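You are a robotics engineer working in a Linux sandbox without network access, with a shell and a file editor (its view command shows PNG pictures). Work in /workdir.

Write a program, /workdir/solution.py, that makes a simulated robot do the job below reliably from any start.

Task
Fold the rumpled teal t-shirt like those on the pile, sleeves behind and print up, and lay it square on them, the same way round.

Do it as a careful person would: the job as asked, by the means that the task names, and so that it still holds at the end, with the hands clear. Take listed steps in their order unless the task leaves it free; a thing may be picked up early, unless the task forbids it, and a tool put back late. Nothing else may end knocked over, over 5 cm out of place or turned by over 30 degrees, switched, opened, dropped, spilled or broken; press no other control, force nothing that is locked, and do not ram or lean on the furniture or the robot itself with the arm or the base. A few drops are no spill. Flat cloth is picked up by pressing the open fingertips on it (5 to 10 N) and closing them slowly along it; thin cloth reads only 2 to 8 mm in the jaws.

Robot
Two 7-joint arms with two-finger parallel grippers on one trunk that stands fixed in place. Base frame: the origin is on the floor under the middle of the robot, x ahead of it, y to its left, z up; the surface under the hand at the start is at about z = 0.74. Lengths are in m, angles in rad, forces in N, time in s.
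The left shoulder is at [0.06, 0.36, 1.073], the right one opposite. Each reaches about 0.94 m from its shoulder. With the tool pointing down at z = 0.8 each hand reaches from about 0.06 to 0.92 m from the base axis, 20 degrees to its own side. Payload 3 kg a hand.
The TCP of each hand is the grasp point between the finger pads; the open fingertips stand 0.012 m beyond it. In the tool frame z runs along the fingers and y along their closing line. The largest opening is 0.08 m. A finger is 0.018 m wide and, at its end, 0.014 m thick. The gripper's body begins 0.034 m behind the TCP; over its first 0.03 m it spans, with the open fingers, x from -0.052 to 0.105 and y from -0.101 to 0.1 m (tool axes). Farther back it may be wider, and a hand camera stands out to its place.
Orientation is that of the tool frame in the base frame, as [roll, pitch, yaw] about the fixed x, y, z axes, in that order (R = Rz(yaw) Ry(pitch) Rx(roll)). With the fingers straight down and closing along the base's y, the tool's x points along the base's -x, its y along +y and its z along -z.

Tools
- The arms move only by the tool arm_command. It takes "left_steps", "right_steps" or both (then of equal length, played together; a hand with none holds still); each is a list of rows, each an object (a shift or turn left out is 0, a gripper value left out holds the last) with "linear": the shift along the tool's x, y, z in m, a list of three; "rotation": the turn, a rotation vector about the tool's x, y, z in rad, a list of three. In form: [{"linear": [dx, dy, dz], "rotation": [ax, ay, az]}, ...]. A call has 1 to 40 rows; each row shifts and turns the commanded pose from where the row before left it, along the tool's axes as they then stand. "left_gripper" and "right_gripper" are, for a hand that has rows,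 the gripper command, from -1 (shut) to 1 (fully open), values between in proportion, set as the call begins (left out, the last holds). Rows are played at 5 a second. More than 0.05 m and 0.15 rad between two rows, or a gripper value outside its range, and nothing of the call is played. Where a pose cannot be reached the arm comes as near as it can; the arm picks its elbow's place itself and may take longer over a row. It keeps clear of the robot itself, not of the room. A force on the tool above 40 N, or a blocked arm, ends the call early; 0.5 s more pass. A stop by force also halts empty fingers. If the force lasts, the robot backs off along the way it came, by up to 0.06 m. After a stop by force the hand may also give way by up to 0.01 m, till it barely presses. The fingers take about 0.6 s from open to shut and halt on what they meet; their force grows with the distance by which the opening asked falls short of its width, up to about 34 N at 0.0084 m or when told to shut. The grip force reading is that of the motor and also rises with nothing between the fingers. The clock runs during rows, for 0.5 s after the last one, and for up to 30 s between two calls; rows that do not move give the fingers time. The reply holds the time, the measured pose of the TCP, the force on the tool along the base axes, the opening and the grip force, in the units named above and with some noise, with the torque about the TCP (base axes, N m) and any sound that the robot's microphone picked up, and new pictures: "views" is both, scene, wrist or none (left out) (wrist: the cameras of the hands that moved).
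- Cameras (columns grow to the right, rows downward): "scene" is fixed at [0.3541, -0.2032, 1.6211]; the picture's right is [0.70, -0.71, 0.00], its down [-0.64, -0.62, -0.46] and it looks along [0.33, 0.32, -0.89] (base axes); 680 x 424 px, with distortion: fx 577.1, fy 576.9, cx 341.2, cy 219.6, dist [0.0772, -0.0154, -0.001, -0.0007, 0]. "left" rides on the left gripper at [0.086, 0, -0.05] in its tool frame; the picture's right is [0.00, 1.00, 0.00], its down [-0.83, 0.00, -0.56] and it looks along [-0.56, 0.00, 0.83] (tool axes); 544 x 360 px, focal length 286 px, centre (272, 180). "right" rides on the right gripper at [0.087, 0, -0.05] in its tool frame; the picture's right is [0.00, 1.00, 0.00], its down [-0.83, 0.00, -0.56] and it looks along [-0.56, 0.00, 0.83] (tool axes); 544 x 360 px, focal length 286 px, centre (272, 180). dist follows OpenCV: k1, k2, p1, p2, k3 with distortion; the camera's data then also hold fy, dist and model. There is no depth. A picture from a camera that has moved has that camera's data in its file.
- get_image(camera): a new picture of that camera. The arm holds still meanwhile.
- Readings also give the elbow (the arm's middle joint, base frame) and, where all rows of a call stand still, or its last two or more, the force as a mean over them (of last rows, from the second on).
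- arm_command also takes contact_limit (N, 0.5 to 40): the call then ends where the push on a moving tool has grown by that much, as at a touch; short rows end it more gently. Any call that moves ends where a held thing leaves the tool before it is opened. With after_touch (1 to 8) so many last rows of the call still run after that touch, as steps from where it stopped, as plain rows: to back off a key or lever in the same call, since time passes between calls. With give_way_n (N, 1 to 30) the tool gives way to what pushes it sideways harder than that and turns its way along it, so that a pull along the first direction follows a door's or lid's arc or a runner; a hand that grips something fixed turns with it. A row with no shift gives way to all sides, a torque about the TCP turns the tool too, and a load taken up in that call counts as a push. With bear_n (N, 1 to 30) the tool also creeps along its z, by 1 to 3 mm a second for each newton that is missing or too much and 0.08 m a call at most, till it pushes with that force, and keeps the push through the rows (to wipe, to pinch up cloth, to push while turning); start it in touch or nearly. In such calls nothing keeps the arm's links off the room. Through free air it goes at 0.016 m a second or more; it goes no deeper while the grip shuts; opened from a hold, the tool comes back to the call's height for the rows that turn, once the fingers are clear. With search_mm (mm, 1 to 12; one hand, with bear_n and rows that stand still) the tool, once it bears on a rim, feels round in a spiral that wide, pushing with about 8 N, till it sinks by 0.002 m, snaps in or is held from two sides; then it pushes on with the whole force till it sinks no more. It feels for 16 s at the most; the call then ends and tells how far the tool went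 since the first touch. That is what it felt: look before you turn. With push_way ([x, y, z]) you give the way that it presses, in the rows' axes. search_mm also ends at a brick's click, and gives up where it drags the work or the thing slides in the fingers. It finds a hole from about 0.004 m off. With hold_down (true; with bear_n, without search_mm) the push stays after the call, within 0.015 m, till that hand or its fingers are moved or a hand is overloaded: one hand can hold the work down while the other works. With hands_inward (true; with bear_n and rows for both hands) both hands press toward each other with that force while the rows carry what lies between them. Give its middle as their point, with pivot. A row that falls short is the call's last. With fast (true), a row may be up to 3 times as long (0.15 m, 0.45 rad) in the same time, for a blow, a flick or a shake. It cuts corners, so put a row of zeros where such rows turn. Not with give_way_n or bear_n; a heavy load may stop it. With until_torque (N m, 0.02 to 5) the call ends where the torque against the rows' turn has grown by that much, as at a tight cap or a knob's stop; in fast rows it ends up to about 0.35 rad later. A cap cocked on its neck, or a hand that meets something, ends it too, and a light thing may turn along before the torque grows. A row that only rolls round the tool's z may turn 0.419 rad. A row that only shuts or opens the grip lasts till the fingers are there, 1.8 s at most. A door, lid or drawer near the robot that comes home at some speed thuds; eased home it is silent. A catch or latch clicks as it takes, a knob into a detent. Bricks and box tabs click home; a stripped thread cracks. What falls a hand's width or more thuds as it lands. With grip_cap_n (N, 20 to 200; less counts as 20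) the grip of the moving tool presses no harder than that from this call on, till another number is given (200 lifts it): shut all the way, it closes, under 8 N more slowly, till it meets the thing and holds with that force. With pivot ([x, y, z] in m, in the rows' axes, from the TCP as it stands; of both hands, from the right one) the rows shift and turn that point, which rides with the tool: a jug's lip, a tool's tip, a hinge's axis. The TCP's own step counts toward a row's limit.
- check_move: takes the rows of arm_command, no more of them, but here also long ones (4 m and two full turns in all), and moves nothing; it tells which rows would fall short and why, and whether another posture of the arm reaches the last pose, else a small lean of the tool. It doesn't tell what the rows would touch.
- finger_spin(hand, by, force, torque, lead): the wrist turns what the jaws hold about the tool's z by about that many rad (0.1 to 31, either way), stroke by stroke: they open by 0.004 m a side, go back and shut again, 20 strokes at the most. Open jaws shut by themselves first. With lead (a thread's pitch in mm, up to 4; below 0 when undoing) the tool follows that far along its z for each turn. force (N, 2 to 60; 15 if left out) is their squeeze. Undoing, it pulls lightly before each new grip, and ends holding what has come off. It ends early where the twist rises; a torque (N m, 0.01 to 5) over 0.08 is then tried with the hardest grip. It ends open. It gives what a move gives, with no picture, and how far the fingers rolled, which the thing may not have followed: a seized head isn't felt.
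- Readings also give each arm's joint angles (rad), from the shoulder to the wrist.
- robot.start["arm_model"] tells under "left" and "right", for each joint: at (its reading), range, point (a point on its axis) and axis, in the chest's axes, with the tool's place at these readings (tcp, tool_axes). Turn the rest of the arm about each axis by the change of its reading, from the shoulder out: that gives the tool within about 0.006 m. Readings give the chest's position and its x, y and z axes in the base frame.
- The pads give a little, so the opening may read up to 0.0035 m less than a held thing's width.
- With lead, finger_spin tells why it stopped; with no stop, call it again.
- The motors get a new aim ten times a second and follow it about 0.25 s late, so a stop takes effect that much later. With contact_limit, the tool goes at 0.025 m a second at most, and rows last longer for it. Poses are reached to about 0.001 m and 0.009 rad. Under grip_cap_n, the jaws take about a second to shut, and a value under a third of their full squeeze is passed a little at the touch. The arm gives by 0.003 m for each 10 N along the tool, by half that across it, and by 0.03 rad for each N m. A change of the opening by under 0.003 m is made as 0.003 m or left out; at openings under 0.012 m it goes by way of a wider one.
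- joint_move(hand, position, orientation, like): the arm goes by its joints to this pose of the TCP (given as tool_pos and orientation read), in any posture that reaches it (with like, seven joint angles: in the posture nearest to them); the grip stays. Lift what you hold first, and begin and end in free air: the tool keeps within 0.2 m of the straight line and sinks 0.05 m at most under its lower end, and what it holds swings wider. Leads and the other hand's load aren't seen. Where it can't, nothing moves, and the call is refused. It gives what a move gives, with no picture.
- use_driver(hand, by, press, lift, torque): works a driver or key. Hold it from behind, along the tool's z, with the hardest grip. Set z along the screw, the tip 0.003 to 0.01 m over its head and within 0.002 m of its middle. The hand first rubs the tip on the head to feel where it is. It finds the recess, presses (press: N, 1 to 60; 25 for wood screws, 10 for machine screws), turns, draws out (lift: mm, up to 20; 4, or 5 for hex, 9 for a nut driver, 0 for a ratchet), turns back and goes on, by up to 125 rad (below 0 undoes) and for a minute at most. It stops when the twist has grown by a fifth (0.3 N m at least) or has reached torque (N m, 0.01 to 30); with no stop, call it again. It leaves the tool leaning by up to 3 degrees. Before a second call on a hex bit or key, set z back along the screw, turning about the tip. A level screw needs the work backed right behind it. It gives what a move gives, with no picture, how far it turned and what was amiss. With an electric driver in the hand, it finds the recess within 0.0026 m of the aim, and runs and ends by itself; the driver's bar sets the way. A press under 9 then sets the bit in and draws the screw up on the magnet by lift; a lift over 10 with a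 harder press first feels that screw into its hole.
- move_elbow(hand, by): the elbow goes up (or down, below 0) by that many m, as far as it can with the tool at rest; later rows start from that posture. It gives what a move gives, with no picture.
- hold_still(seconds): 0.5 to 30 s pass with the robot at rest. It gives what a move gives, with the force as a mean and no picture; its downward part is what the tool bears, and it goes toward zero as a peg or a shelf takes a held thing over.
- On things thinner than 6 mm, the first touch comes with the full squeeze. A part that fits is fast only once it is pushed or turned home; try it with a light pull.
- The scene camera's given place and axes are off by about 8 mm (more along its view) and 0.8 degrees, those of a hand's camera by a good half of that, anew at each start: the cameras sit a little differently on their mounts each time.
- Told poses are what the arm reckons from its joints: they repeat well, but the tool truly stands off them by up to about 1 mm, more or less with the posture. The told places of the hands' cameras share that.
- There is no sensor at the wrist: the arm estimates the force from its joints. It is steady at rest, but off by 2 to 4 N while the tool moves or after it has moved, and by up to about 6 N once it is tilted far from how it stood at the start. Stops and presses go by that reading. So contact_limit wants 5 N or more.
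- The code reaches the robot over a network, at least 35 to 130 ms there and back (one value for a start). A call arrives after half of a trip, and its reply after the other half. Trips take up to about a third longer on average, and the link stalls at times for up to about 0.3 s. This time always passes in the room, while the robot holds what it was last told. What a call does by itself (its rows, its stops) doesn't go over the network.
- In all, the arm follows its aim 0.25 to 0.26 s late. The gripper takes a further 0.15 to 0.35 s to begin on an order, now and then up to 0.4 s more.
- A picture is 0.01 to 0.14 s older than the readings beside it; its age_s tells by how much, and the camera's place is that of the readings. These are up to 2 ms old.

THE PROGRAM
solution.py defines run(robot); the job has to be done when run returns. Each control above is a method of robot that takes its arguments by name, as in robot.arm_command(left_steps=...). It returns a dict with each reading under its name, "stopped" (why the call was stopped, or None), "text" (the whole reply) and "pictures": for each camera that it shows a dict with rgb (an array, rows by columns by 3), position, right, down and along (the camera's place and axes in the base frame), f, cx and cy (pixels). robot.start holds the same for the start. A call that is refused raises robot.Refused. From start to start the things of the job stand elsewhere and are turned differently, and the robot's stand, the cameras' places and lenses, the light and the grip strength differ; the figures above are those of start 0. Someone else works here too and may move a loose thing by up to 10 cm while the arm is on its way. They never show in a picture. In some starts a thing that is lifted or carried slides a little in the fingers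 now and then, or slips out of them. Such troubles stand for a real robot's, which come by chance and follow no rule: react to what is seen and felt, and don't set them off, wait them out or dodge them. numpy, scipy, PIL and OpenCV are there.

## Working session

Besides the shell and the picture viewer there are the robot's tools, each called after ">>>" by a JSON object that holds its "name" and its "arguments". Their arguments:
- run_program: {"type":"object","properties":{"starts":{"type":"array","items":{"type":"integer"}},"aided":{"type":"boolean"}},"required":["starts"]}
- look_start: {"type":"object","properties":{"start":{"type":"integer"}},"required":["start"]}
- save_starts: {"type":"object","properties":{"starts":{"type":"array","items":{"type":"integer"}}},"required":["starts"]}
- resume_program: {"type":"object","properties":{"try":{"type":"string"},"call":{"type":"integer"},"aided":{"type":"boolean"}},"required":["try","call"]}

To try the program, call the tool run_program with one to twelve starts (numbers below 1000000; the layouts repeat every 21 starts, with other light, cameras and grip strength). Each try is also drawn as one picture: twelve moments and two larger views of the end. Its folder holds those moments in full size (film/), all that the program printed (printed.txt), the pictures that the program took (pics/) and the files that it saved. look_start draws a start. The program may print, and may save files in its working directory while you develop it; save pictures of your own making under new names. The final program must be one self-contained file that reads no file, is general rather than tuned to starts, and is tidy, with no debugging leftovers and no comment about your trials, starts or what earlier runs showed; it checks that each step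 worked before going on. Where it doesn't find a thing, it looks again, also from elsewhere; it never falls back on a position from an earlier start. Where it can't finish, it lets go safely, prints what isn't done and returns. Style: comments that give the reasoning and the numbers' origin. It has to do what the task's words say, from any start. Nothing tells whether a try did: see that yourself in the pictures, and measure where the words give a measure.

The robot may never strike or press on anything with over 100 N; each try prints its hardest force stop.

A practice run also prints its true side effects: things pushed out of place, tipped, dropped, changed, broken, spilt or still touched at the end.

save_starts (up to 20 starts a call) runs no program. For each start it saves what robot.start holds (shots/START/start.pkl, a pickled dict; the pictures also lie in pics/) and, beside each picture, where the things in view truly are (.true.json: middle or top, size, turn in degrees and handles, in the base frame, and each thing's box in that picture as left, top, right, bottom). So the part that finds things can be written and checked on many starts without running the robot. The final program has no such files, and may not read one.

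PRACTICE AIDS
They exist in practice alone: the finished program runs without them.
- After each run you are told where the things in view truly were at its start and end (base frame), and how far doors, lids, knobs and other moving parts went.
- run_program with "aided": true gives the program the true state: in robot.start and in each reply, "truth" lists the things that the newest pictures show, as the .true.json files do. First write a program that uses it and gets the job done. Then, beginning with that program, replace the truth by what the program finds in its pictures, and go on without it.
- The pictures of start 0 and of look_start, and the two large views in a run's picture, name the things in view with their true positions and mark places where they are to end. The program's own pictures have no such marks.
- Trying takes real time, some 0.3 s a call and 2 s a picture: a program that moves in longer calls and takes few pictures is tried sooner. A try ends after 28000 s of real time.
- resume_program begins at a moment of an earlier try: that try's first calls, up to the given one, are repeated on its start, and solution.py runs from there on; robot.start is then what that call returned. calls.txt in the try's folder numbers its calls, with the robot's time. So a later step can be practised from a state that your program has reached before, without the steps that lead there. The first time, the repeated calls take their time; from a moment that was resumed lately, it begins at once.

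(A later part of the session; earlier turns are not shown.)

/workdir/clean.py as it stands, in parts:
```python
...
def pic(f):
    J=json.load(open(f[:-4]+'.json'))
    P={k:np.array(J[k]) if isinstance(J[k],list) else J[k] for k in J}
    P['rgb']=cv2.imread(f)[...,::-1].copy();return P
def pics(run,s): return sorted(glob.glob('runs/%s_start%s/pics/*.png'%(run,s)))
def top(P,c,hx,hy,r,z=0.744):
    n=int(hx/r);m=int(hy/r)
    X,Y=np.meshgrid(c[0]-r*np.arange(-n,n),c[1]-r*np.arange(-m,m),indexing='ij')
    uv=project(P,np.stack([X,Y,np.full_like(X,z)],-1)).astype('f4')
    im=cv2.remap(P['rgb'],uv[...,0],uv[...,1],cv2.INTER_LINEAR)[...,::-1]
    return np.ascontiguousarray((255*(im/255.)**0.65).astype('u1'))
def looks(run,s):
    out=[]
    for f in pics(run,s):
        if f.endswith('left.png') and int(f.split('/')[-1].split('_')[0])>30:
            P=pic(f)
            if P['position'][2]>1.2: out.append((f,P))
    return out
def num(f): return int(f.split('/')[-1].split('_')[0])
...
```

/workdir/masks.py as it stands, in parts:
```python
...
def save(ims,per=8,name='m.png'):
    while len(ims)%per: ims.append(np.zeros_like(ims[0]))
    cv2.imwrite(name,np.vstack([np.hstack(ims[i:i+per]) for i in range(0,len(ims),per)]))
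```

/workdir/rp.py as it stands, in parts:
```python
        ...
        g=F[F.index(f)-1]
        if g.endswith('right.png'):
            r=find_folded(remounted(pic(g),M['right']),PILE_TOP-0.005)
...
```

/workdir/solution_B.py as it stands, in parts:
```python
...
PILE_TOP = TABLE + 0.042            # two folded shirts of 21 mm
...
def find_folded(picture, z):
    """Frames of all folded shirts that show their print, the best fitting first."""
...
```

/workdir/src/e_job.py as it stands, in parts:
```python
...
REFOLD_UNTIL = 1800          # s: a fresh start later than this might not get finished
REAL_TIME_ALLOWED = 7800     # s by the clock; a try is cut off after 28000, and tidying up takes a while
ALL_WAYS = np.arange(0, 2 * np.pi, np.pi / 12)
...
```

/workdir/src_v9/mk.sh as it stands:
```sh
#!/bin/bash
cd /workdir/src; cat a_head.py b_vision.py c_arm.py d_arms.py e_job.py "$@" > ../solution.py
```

>>> {"name": "run_program", "arguments": {"starts": [52,56,60,61,67,69,71,76,79,83]}}

```text
start 52: the program ran to its end; ended at 373 s after 158 calls; force stops 0; side effects: none; picture: runs/033_start52/film.png
truly, at the start (base frame, m): teal t-shirt middle [0.576, -0.038, 0.768], its own corners (two of the hem, then the upper outer ends) [[0.511, -0.044, 0.742], [0.57, -0.115, 0.742], [0.608, -0.129, 0.741], [0.505, 0.023, 0.741]], the middle of its top edge [0.677, -0.02, 0.742], 21% lying open; folded teal t-shirt middle [0.618, -0.418, 0.771], turned -90.0 degrees; folded teal t-shirt middle [0.628, -0.415, 0.75], turned -92.0 degrees
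truly, at the end (base frame, m): teal t-shirt middle [0.593, -0.41, 0.796], its own corners (two of the hem, then the upper outer ends) [[0.694, -0.357, 0.79], [0.692, -0.445, 0.783], [0.622, -0.368, 0.799], [0.618, -0.459, 0.798]], the middle of its top edge [0.699, -0.399, 0.79], 25% lying open; folded teal t-shirt middle [0.611, -0.411, 0.771], turned -91.0 degrees; folded teal t-shirt middle [0.62, -0.415, 0.75], turned -92.0 degrees

start 56: the program ran to its end; ended at 1133 s after 429 calls; force stops 0; side effects: none; picture: runs/033_start56/film.png
truly, at the start (base frame, m): teal t-shirt middle [0.64, 0.071, 0.768], its own corners (two of the hem, then the upper outer ends) [[0.575, 0.062, 0.742], [0.636, -0.006, 0.742], [0.676, -0.019, 0.741], [0.567, 0.129, 0.741]], the middle of its top edge [0.74, 0.092, 0.742], 21% lying open; folded teal t-shirt middle [0.618, -0.218, 0.771], turned -112.0 degrees; folded teal t-shirt middle [0.627, -0.213, 0.75], turned -115.0 degrees
truly, at the end (base frame, m): teal t-shirt middle [0.597, -0.196, 0.795], its own corners (two of the hem, then the upper outer ends) [[0.714, -0.185, 0.793], [0.687, -0.255, 0.787], [0.588, -0.143, 0.799], [0.624, -0.265, 0.794]], the middle of its top edge [0.708, -0.194, 0.801], 25% lying open
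Not done: the time is up.

start 60: the program ran to its end; ended at 543 s after 215 calls; force stops 0; side effects: none; picture: runs/033_start60/film.png
truly, at the start (base frame, m): teal t-shirt middle [0.679, -0.076, 0.768], its own corners (two of the hem, then the upper outer ends) [[0.62, -0.047, 0.742], [0.633, -0.138, 0.742], [0.658, -0.17, 0.741], [0.65, 0.013, 0.741]], the middle of its top edge [0.774, -0.114, 0.742], 20% lying open; folded teal t-shirt middle [0.598, -0.38, 0.771], turned -84.0 degrees; folded teal t-shirt middle [0.61, -0.371, 0.75], turned -86.0 degrees
truly, at the end (base frame, m): teal t-shirt middle [0.583, -0.381, 0.798], its own corners (two of the hem, then the upper outer ends) [[0.675, -0.317, 0.787], [0.679, -0.416, 0.788], [0.596, -0.337, 0.803], [0.604, -0.438, 0.803]], the middle of its top edge [0.69, -0.363, 0.784], 25% lying open; folded teal t-shirt middle [0.59, -0.381, 0.771], turned -85.0 degrees; folded teal t-shirt middle [0.603, -0.379, 0.75], turned -87.0 degrees

start 61: the program ran to its end; ended at 393 s after 161 calls; force stops 0; side effects: none; picture: runs/033_start61/film.png
truly, at the start (base frame, m): teal t-shirt middle [0.583, -0.004, 0.768], its own corners (two of the hem, then the upper outer ends) [[0.521, 0.016, 0.742], [0.545, -0.072, 0.742], [0.575, -0.1, 0.741], [0.543, 0.08, 0.741]], the middle of its top edge [0.682, -0.029, 0.742], 20% lying open; folded teal t-shirt middle [0.591, -0.217, 0.771], turned -79.0 degrees; folded teal t-shirt middle [0.601, -0.205, 0.75], turned -81.0 degrees
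truly, at the end (base frame, m): teal t-shirt middle [0.571, -0.218, 0.796], its own corners (two of the hem, then the upper outer ends) [[0.645, -0.16, 0.792], [0.675, -0.238, 0.783], [0.59, -0.169, 0.812], [0.611, -0.254, 0.79]], the middle of its top edge [0.674, -0.195, 0.788], 25% lying open

start 67: the program ran to its end; ended at 1208 s after 443 calls; force stops 0; side effects: none; picture: runs/033_start67/film.png
truly, at the start (base frame, m): teal t-shirt middle [0.453, 0.389, 0.768], its own corners (two of the hem, then the upper outer ends) [[0.391, 0.409, 0.742], [0.416, 0.321, 0.742], [0.446, 0.292, 0.741], [0.412, 0.472, 0.741]], the middle of its top edge [0.552, 0.364, 0.742], 20% lying open; folded teal t-shirt middle [0.561, 0.026, 0.771], turned -76.0 degrees; folded teal t-shirt middle [0.572, 0.038, 0.75], turned -79.0 degrees
truly, at the end (base frame, m): teal t-shirt middle [0.535, 0.022, 0.795], its own corners (two of the hem, then the upper outer ends) [[0.613, 0.092, 0.785], [0.623, 0.018, 0.783], [0.555, 0.057, 0.809], [0.578, 0.008, 0.801]], the middle of its top edge [0.646, 0.05, 0.783], 28% lying open; wooden tray middle [0.535, -0.765, 0.751], turned -90.0 degrees
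Not done: the time is up.

start 69: the program ran to its end; ended at 742 s after 290 calls; force stops 0; side effects: none; picture: runs/033_start69/film.png
truly, at the start (base frame, m): teal t-shirt middle [0.517, 0.002, 0.768], its own corners (two of the hem, then the upper outer ends) [[0.458, 0.031, 0.742], [0.47, -0.06, 0.742], [0.495, -0.092, 0.741], [0.489, 0.091, 0.741]], the middle of its top edge [0.611, -0.037, 0.742], 21% lying open; folded teal t-shirt middle [0.516, -0.425, 0.771], turned -108.0 degrees; folded teal t-shirt middle [0.525, -0.424, 0.75], turned -110.0 degrees
truly, at the end (base frame, m): teal t-shirt middle [0.491, -0.409, 0.796], its own corners (two of the hem, then the upper outer ends) [[0.571, -0.393, 0.795], [0.56, -0.51, 0.783], [0.536, -0.358, 0.805], [0.529, -0.446, 0.794]], the middle of its top edge [0.597, -0.433, 0.783], 26% lying open; folded teal t-shirt middle [0.493, -0.418, 0.771], turned -110.0 degrees; folded teal t-shirt middle [0.501, -0.424, 0.75], turned -110.0 degrees

start 71: the program ran to its end; ended at 771 s after 289 calls; force stops 0; side effects: none; picture: runs/033_start71/film.png
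truly, at the start (base frame, m): teal t-shirt middle [0.571, 0.121, 0.768], its own corners (two of the hem, then the upper outer ends) [[0.506, 0.115, 0.742], [0.565, 0.044, 0.742], [0.604, 0.03, 0.741], [0.5, 0.181, 0.741]], the middle of its top edge [0.672, 0.139, 0.742], 20% lying open; folded teal t-shirt middle [0.589, -0.179, 0.771], turned -70.0 degrees; folded teal t-shirt middle [0.598, -0.169, 0.75], turned -73.0 degrees
truly, at the end (base frame, m): teal t-shirt middle [0.55, -0.165, 0.796], its own corners (two of the hem, then the upper outer ends) [[0.613, -0.071, 0.788], [0.651, -0.183, 0.793], [0.56, -0.117, 0.806], [0.605, -0.195, 0.793]], the middle of its top edge [0.636, -0.111, 0.786], 26% lying open

start 76: the program ran to its end; ended at 1215 s after 465 calls; force stops 0; side effects: none; picture: runs/033_start76/film.png
truly, at the start (base frame, m): teal t-shirt middle [0.421, 0.004, 0.768], its own corners (two of the hem, then the upper outer ends) [[0.365, 0.038, 0.742], [0.369, -0.053, 0.742], [0.391, -0.088, 0.741], [0.401, 0.095, 0.741]], the middle of its top edge [0.511, -0.043, 0.742], 20% lying open; folded teal t-shirt middle [0.466, -0.256, 0.771], turned -62.0 degrees; folded teal t-shirt middle [0.472, -0.251, 0.75], turned -65.0 degrees
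truly, at the end (base frame, m): teal t-shirt middle [0.472, 0.169, 0.75], its own corners (two of the hem, then the upper outer ends) [[0.616, 0.002, 0.742], [0.447, -0.048, 0.742], [0.355, 0.264, 0.75], [0.554, 0.323, 0.741]], the middle of its top edge [0.447, 0.336, 0.742], 49% lying open; folded teal t-shirt middle [0.463, -0.258, 0.771], turned -62.0 degrees; folded teal t-shirt middle [0.469, -0.253, 0.75], turned -65.0 degrees
Folding anew, as the shirt does not lie neatly.
Folding anew, as the shirt does not lie neatly.
Not done: the time is up.

start 79: the program ran to its end; ended at 511 s after 202 calls; force stops 0; side effects: none; picture: runs/033_start79/film.png
truly, at the start (base frame, m): teal t-shirt middle [0.699, -0.096, 0.768], its own corners (two of the hem, then the upper outer ends) [[0.634, -0.086, 0.742], [0.673, -0.169, 0.742], [0.706, -0.192, 0.741], [0.645, -0.019, 0.741]], the middle of its top edge [0.8, -0.105, 0.742], 21% lying open; folded teal t-shirt middle [0.709, -0.413, 0.771], turned -92.0 degrees; folded teal t-shirt middle [0.719, -0.412, 0.75], turned -95.0 degrees
truly, at the end (base frame, m): teal t-shirt middle [0.693, -0.413, 0.794], its own corners (two of the hem, then the upper outer ends) [[0.774, -0.362, 0.79], [0.783, -0.498, 0.786], [0.748, -0.391, 0.806], [0.726, -0.449, 0.786]], the middle of its top edge [0.806, -0.413, 0.783], 29% lying open; folded teal t-shirt middle [0.7, -0.412, 0.771], turned -93.0 degrees; folded teal t-shirt middle [0.71, -0.417, 0.75], turned -94.0 degrees

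start 83: the program ran to its end; ended at 568 s after 238 calls; force stops 0; side effects: crew pile was pushed out of place; picture: runs/033_start83/film.png
truly, at the start (base frame, m): teal t-shirt middle [0.701, -0.091, 0.768], its own corners (two of the hem, then the upper outer ends) [[0.644, -0.06, 0.742], [0.652, -0.151, 0.742], [0.677, -0.184, 0.741], [0.676, -0.001, 0.741]], the middle of its top edge [0.794, -0.132, 0.742], 21% lying open; folded teal t-shirt middle [0.767, -0.348, 0.771], turned -117.0 degrees; folded teal t-shirt middle [0.776, -0.344, 0.75], turned -120.0 degrees
truly, at the end (base frame, m): teal t-shirt middle [0.709, -0.162, 0.796], its own corners (two of the hem, then the upper outer ends) [[0.811, -0.099, 0.789], [0.79, -0.253, 0.783], [0.754, -0.138, 0.809], [0.737, -0.209, 0.803]], the middle of its top edge [0.811, -0.186, 0.784], 27% lying open
Trying again, as the pile cannot be pushed from here.
Trying again, as the pile cannot be pushed from here.
Trying again, as the pile cannot be pushed from here.
Trying again, as the pile cannot be pushed from here.
Trying again, as the pile cannot be pushed from here.
Trying again, as the pile cannot be pushed from here.
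Trying again, as the pile cannot be pushed from here.
Trying again, as the pile cannot be pushed from here.
Not done: the shirt could not be folded and laid on the pile.
Not done: the pile cannot be pushed from here.
```

```bash
cd /workdir; sed -i 's/^REAL_TIME_ALLOWED = 7800     #/REAL_TIME_ALLOWED = 25000    #/' src/e_job.py; cd src; ./mk.sh; cd ..; diff solution.py solution_B.py; export OMP_NUM_THREADS=1; timeout 60 python3 - <<'E'
import os;os.chdir('/workdir')
from clean import *
ims=[]
H={52:(.593,-.41),56:(.597,-.196),60:(.583,-.381),61:(.571,-.218),67:(.535,.022),69:(.491,-.409),71:(.55,-.165),79:(.693,-.413),83:(.709,-.162)}
for s,c in H.items():
    f=[f for f in pics('033',s) if f.endswith('right.png')][-1]
    im=top(pic(f),c,0.17,0.16,0.00085,0.794);cv2.putText(im,f[8:],(3,12),0,0.45,(0,0,200),1);ims.append(im)
save(ims,5,'m3.png')
last=num(looks('033',83)[-1][0])
for f in pics('033',83):
    if f.endswith('right.png') and num(f)>last-3 and num(f)<last+45:
        print(num(f),[(p.origin.round(3),round(np.degrees(p.heading))) for p in find_folded(pic(f),PILE_TOP-0.005)])
E
```

```text
721c721
< REAL_TIME_ALLOWED = 25000    # s by the clock; a try is cut off after 28000, and tidying up takes a while
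---
> REAL_TIME_ALLOWED = 7800     # s by the clock; a try is cut off after 28000, and tidying up takes a while
191 [(array([ 0.768, -0.345]), -28)]
198 [(array([ 0.762, -0.28 ]), -18)]
204 [(array([ 0.745, -0.2  ]), -7)]
209 [(array([ 0.726, -0.149]), -5)]
228 []
234 []
```

View /workdir/m3.png

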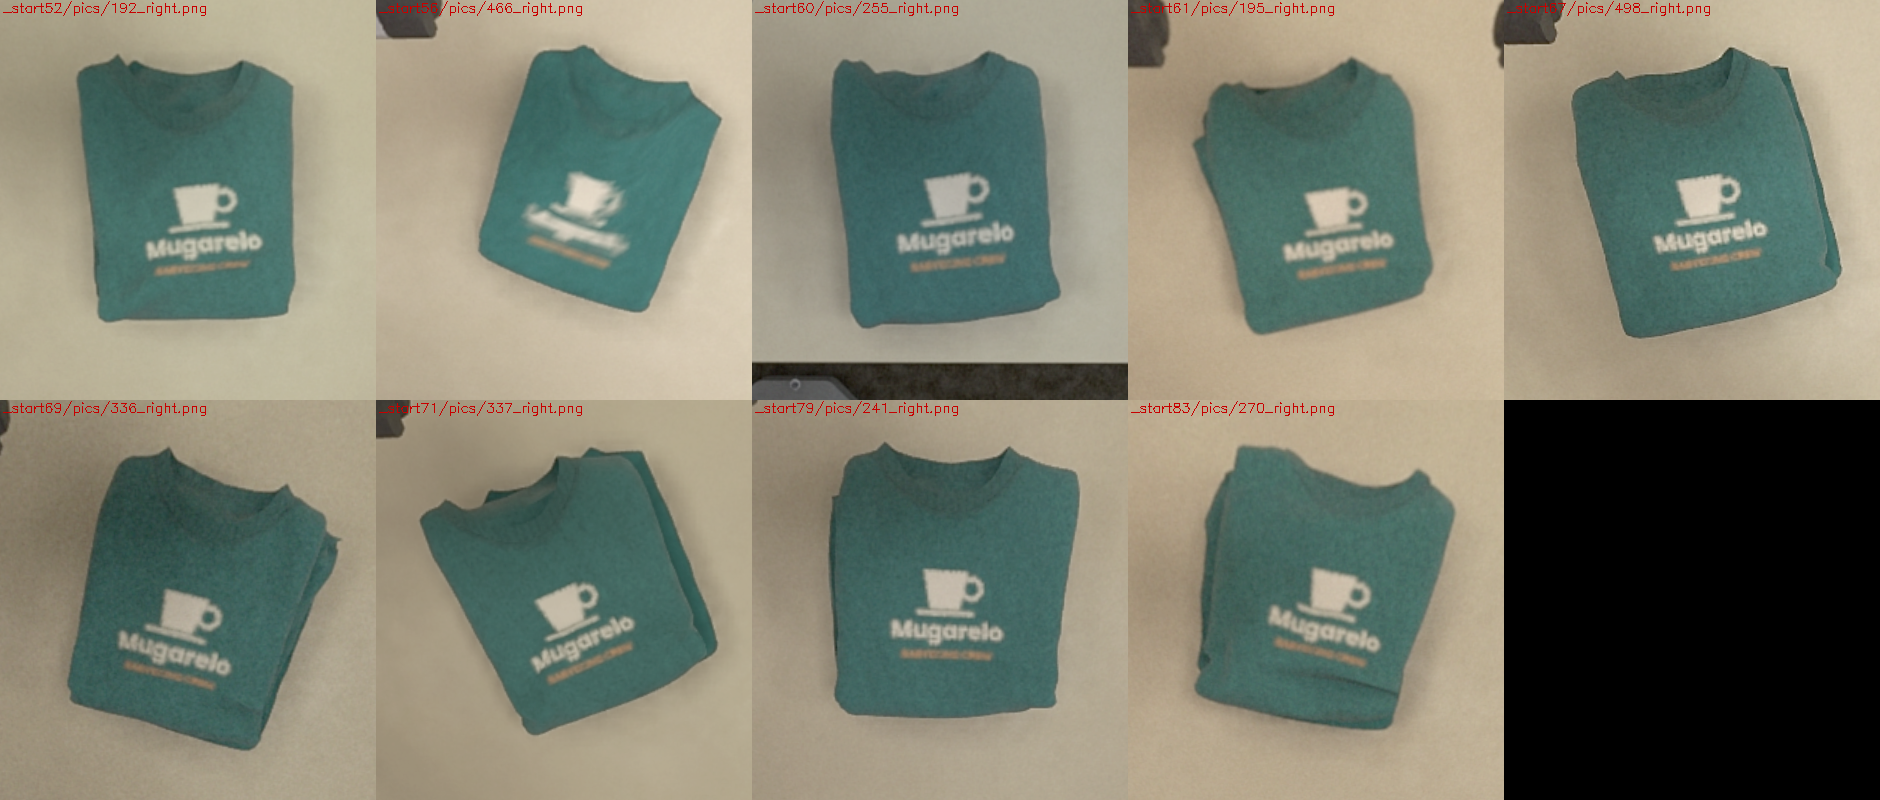

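```bash
cd /workdir; cp src_v9/e_job.py src/e_job.py; cp solution_B.py solution.py; cmp solution.py runs/033_start52/solution.py && echo "identical to the last run"
```

```text
identical to the last run
```

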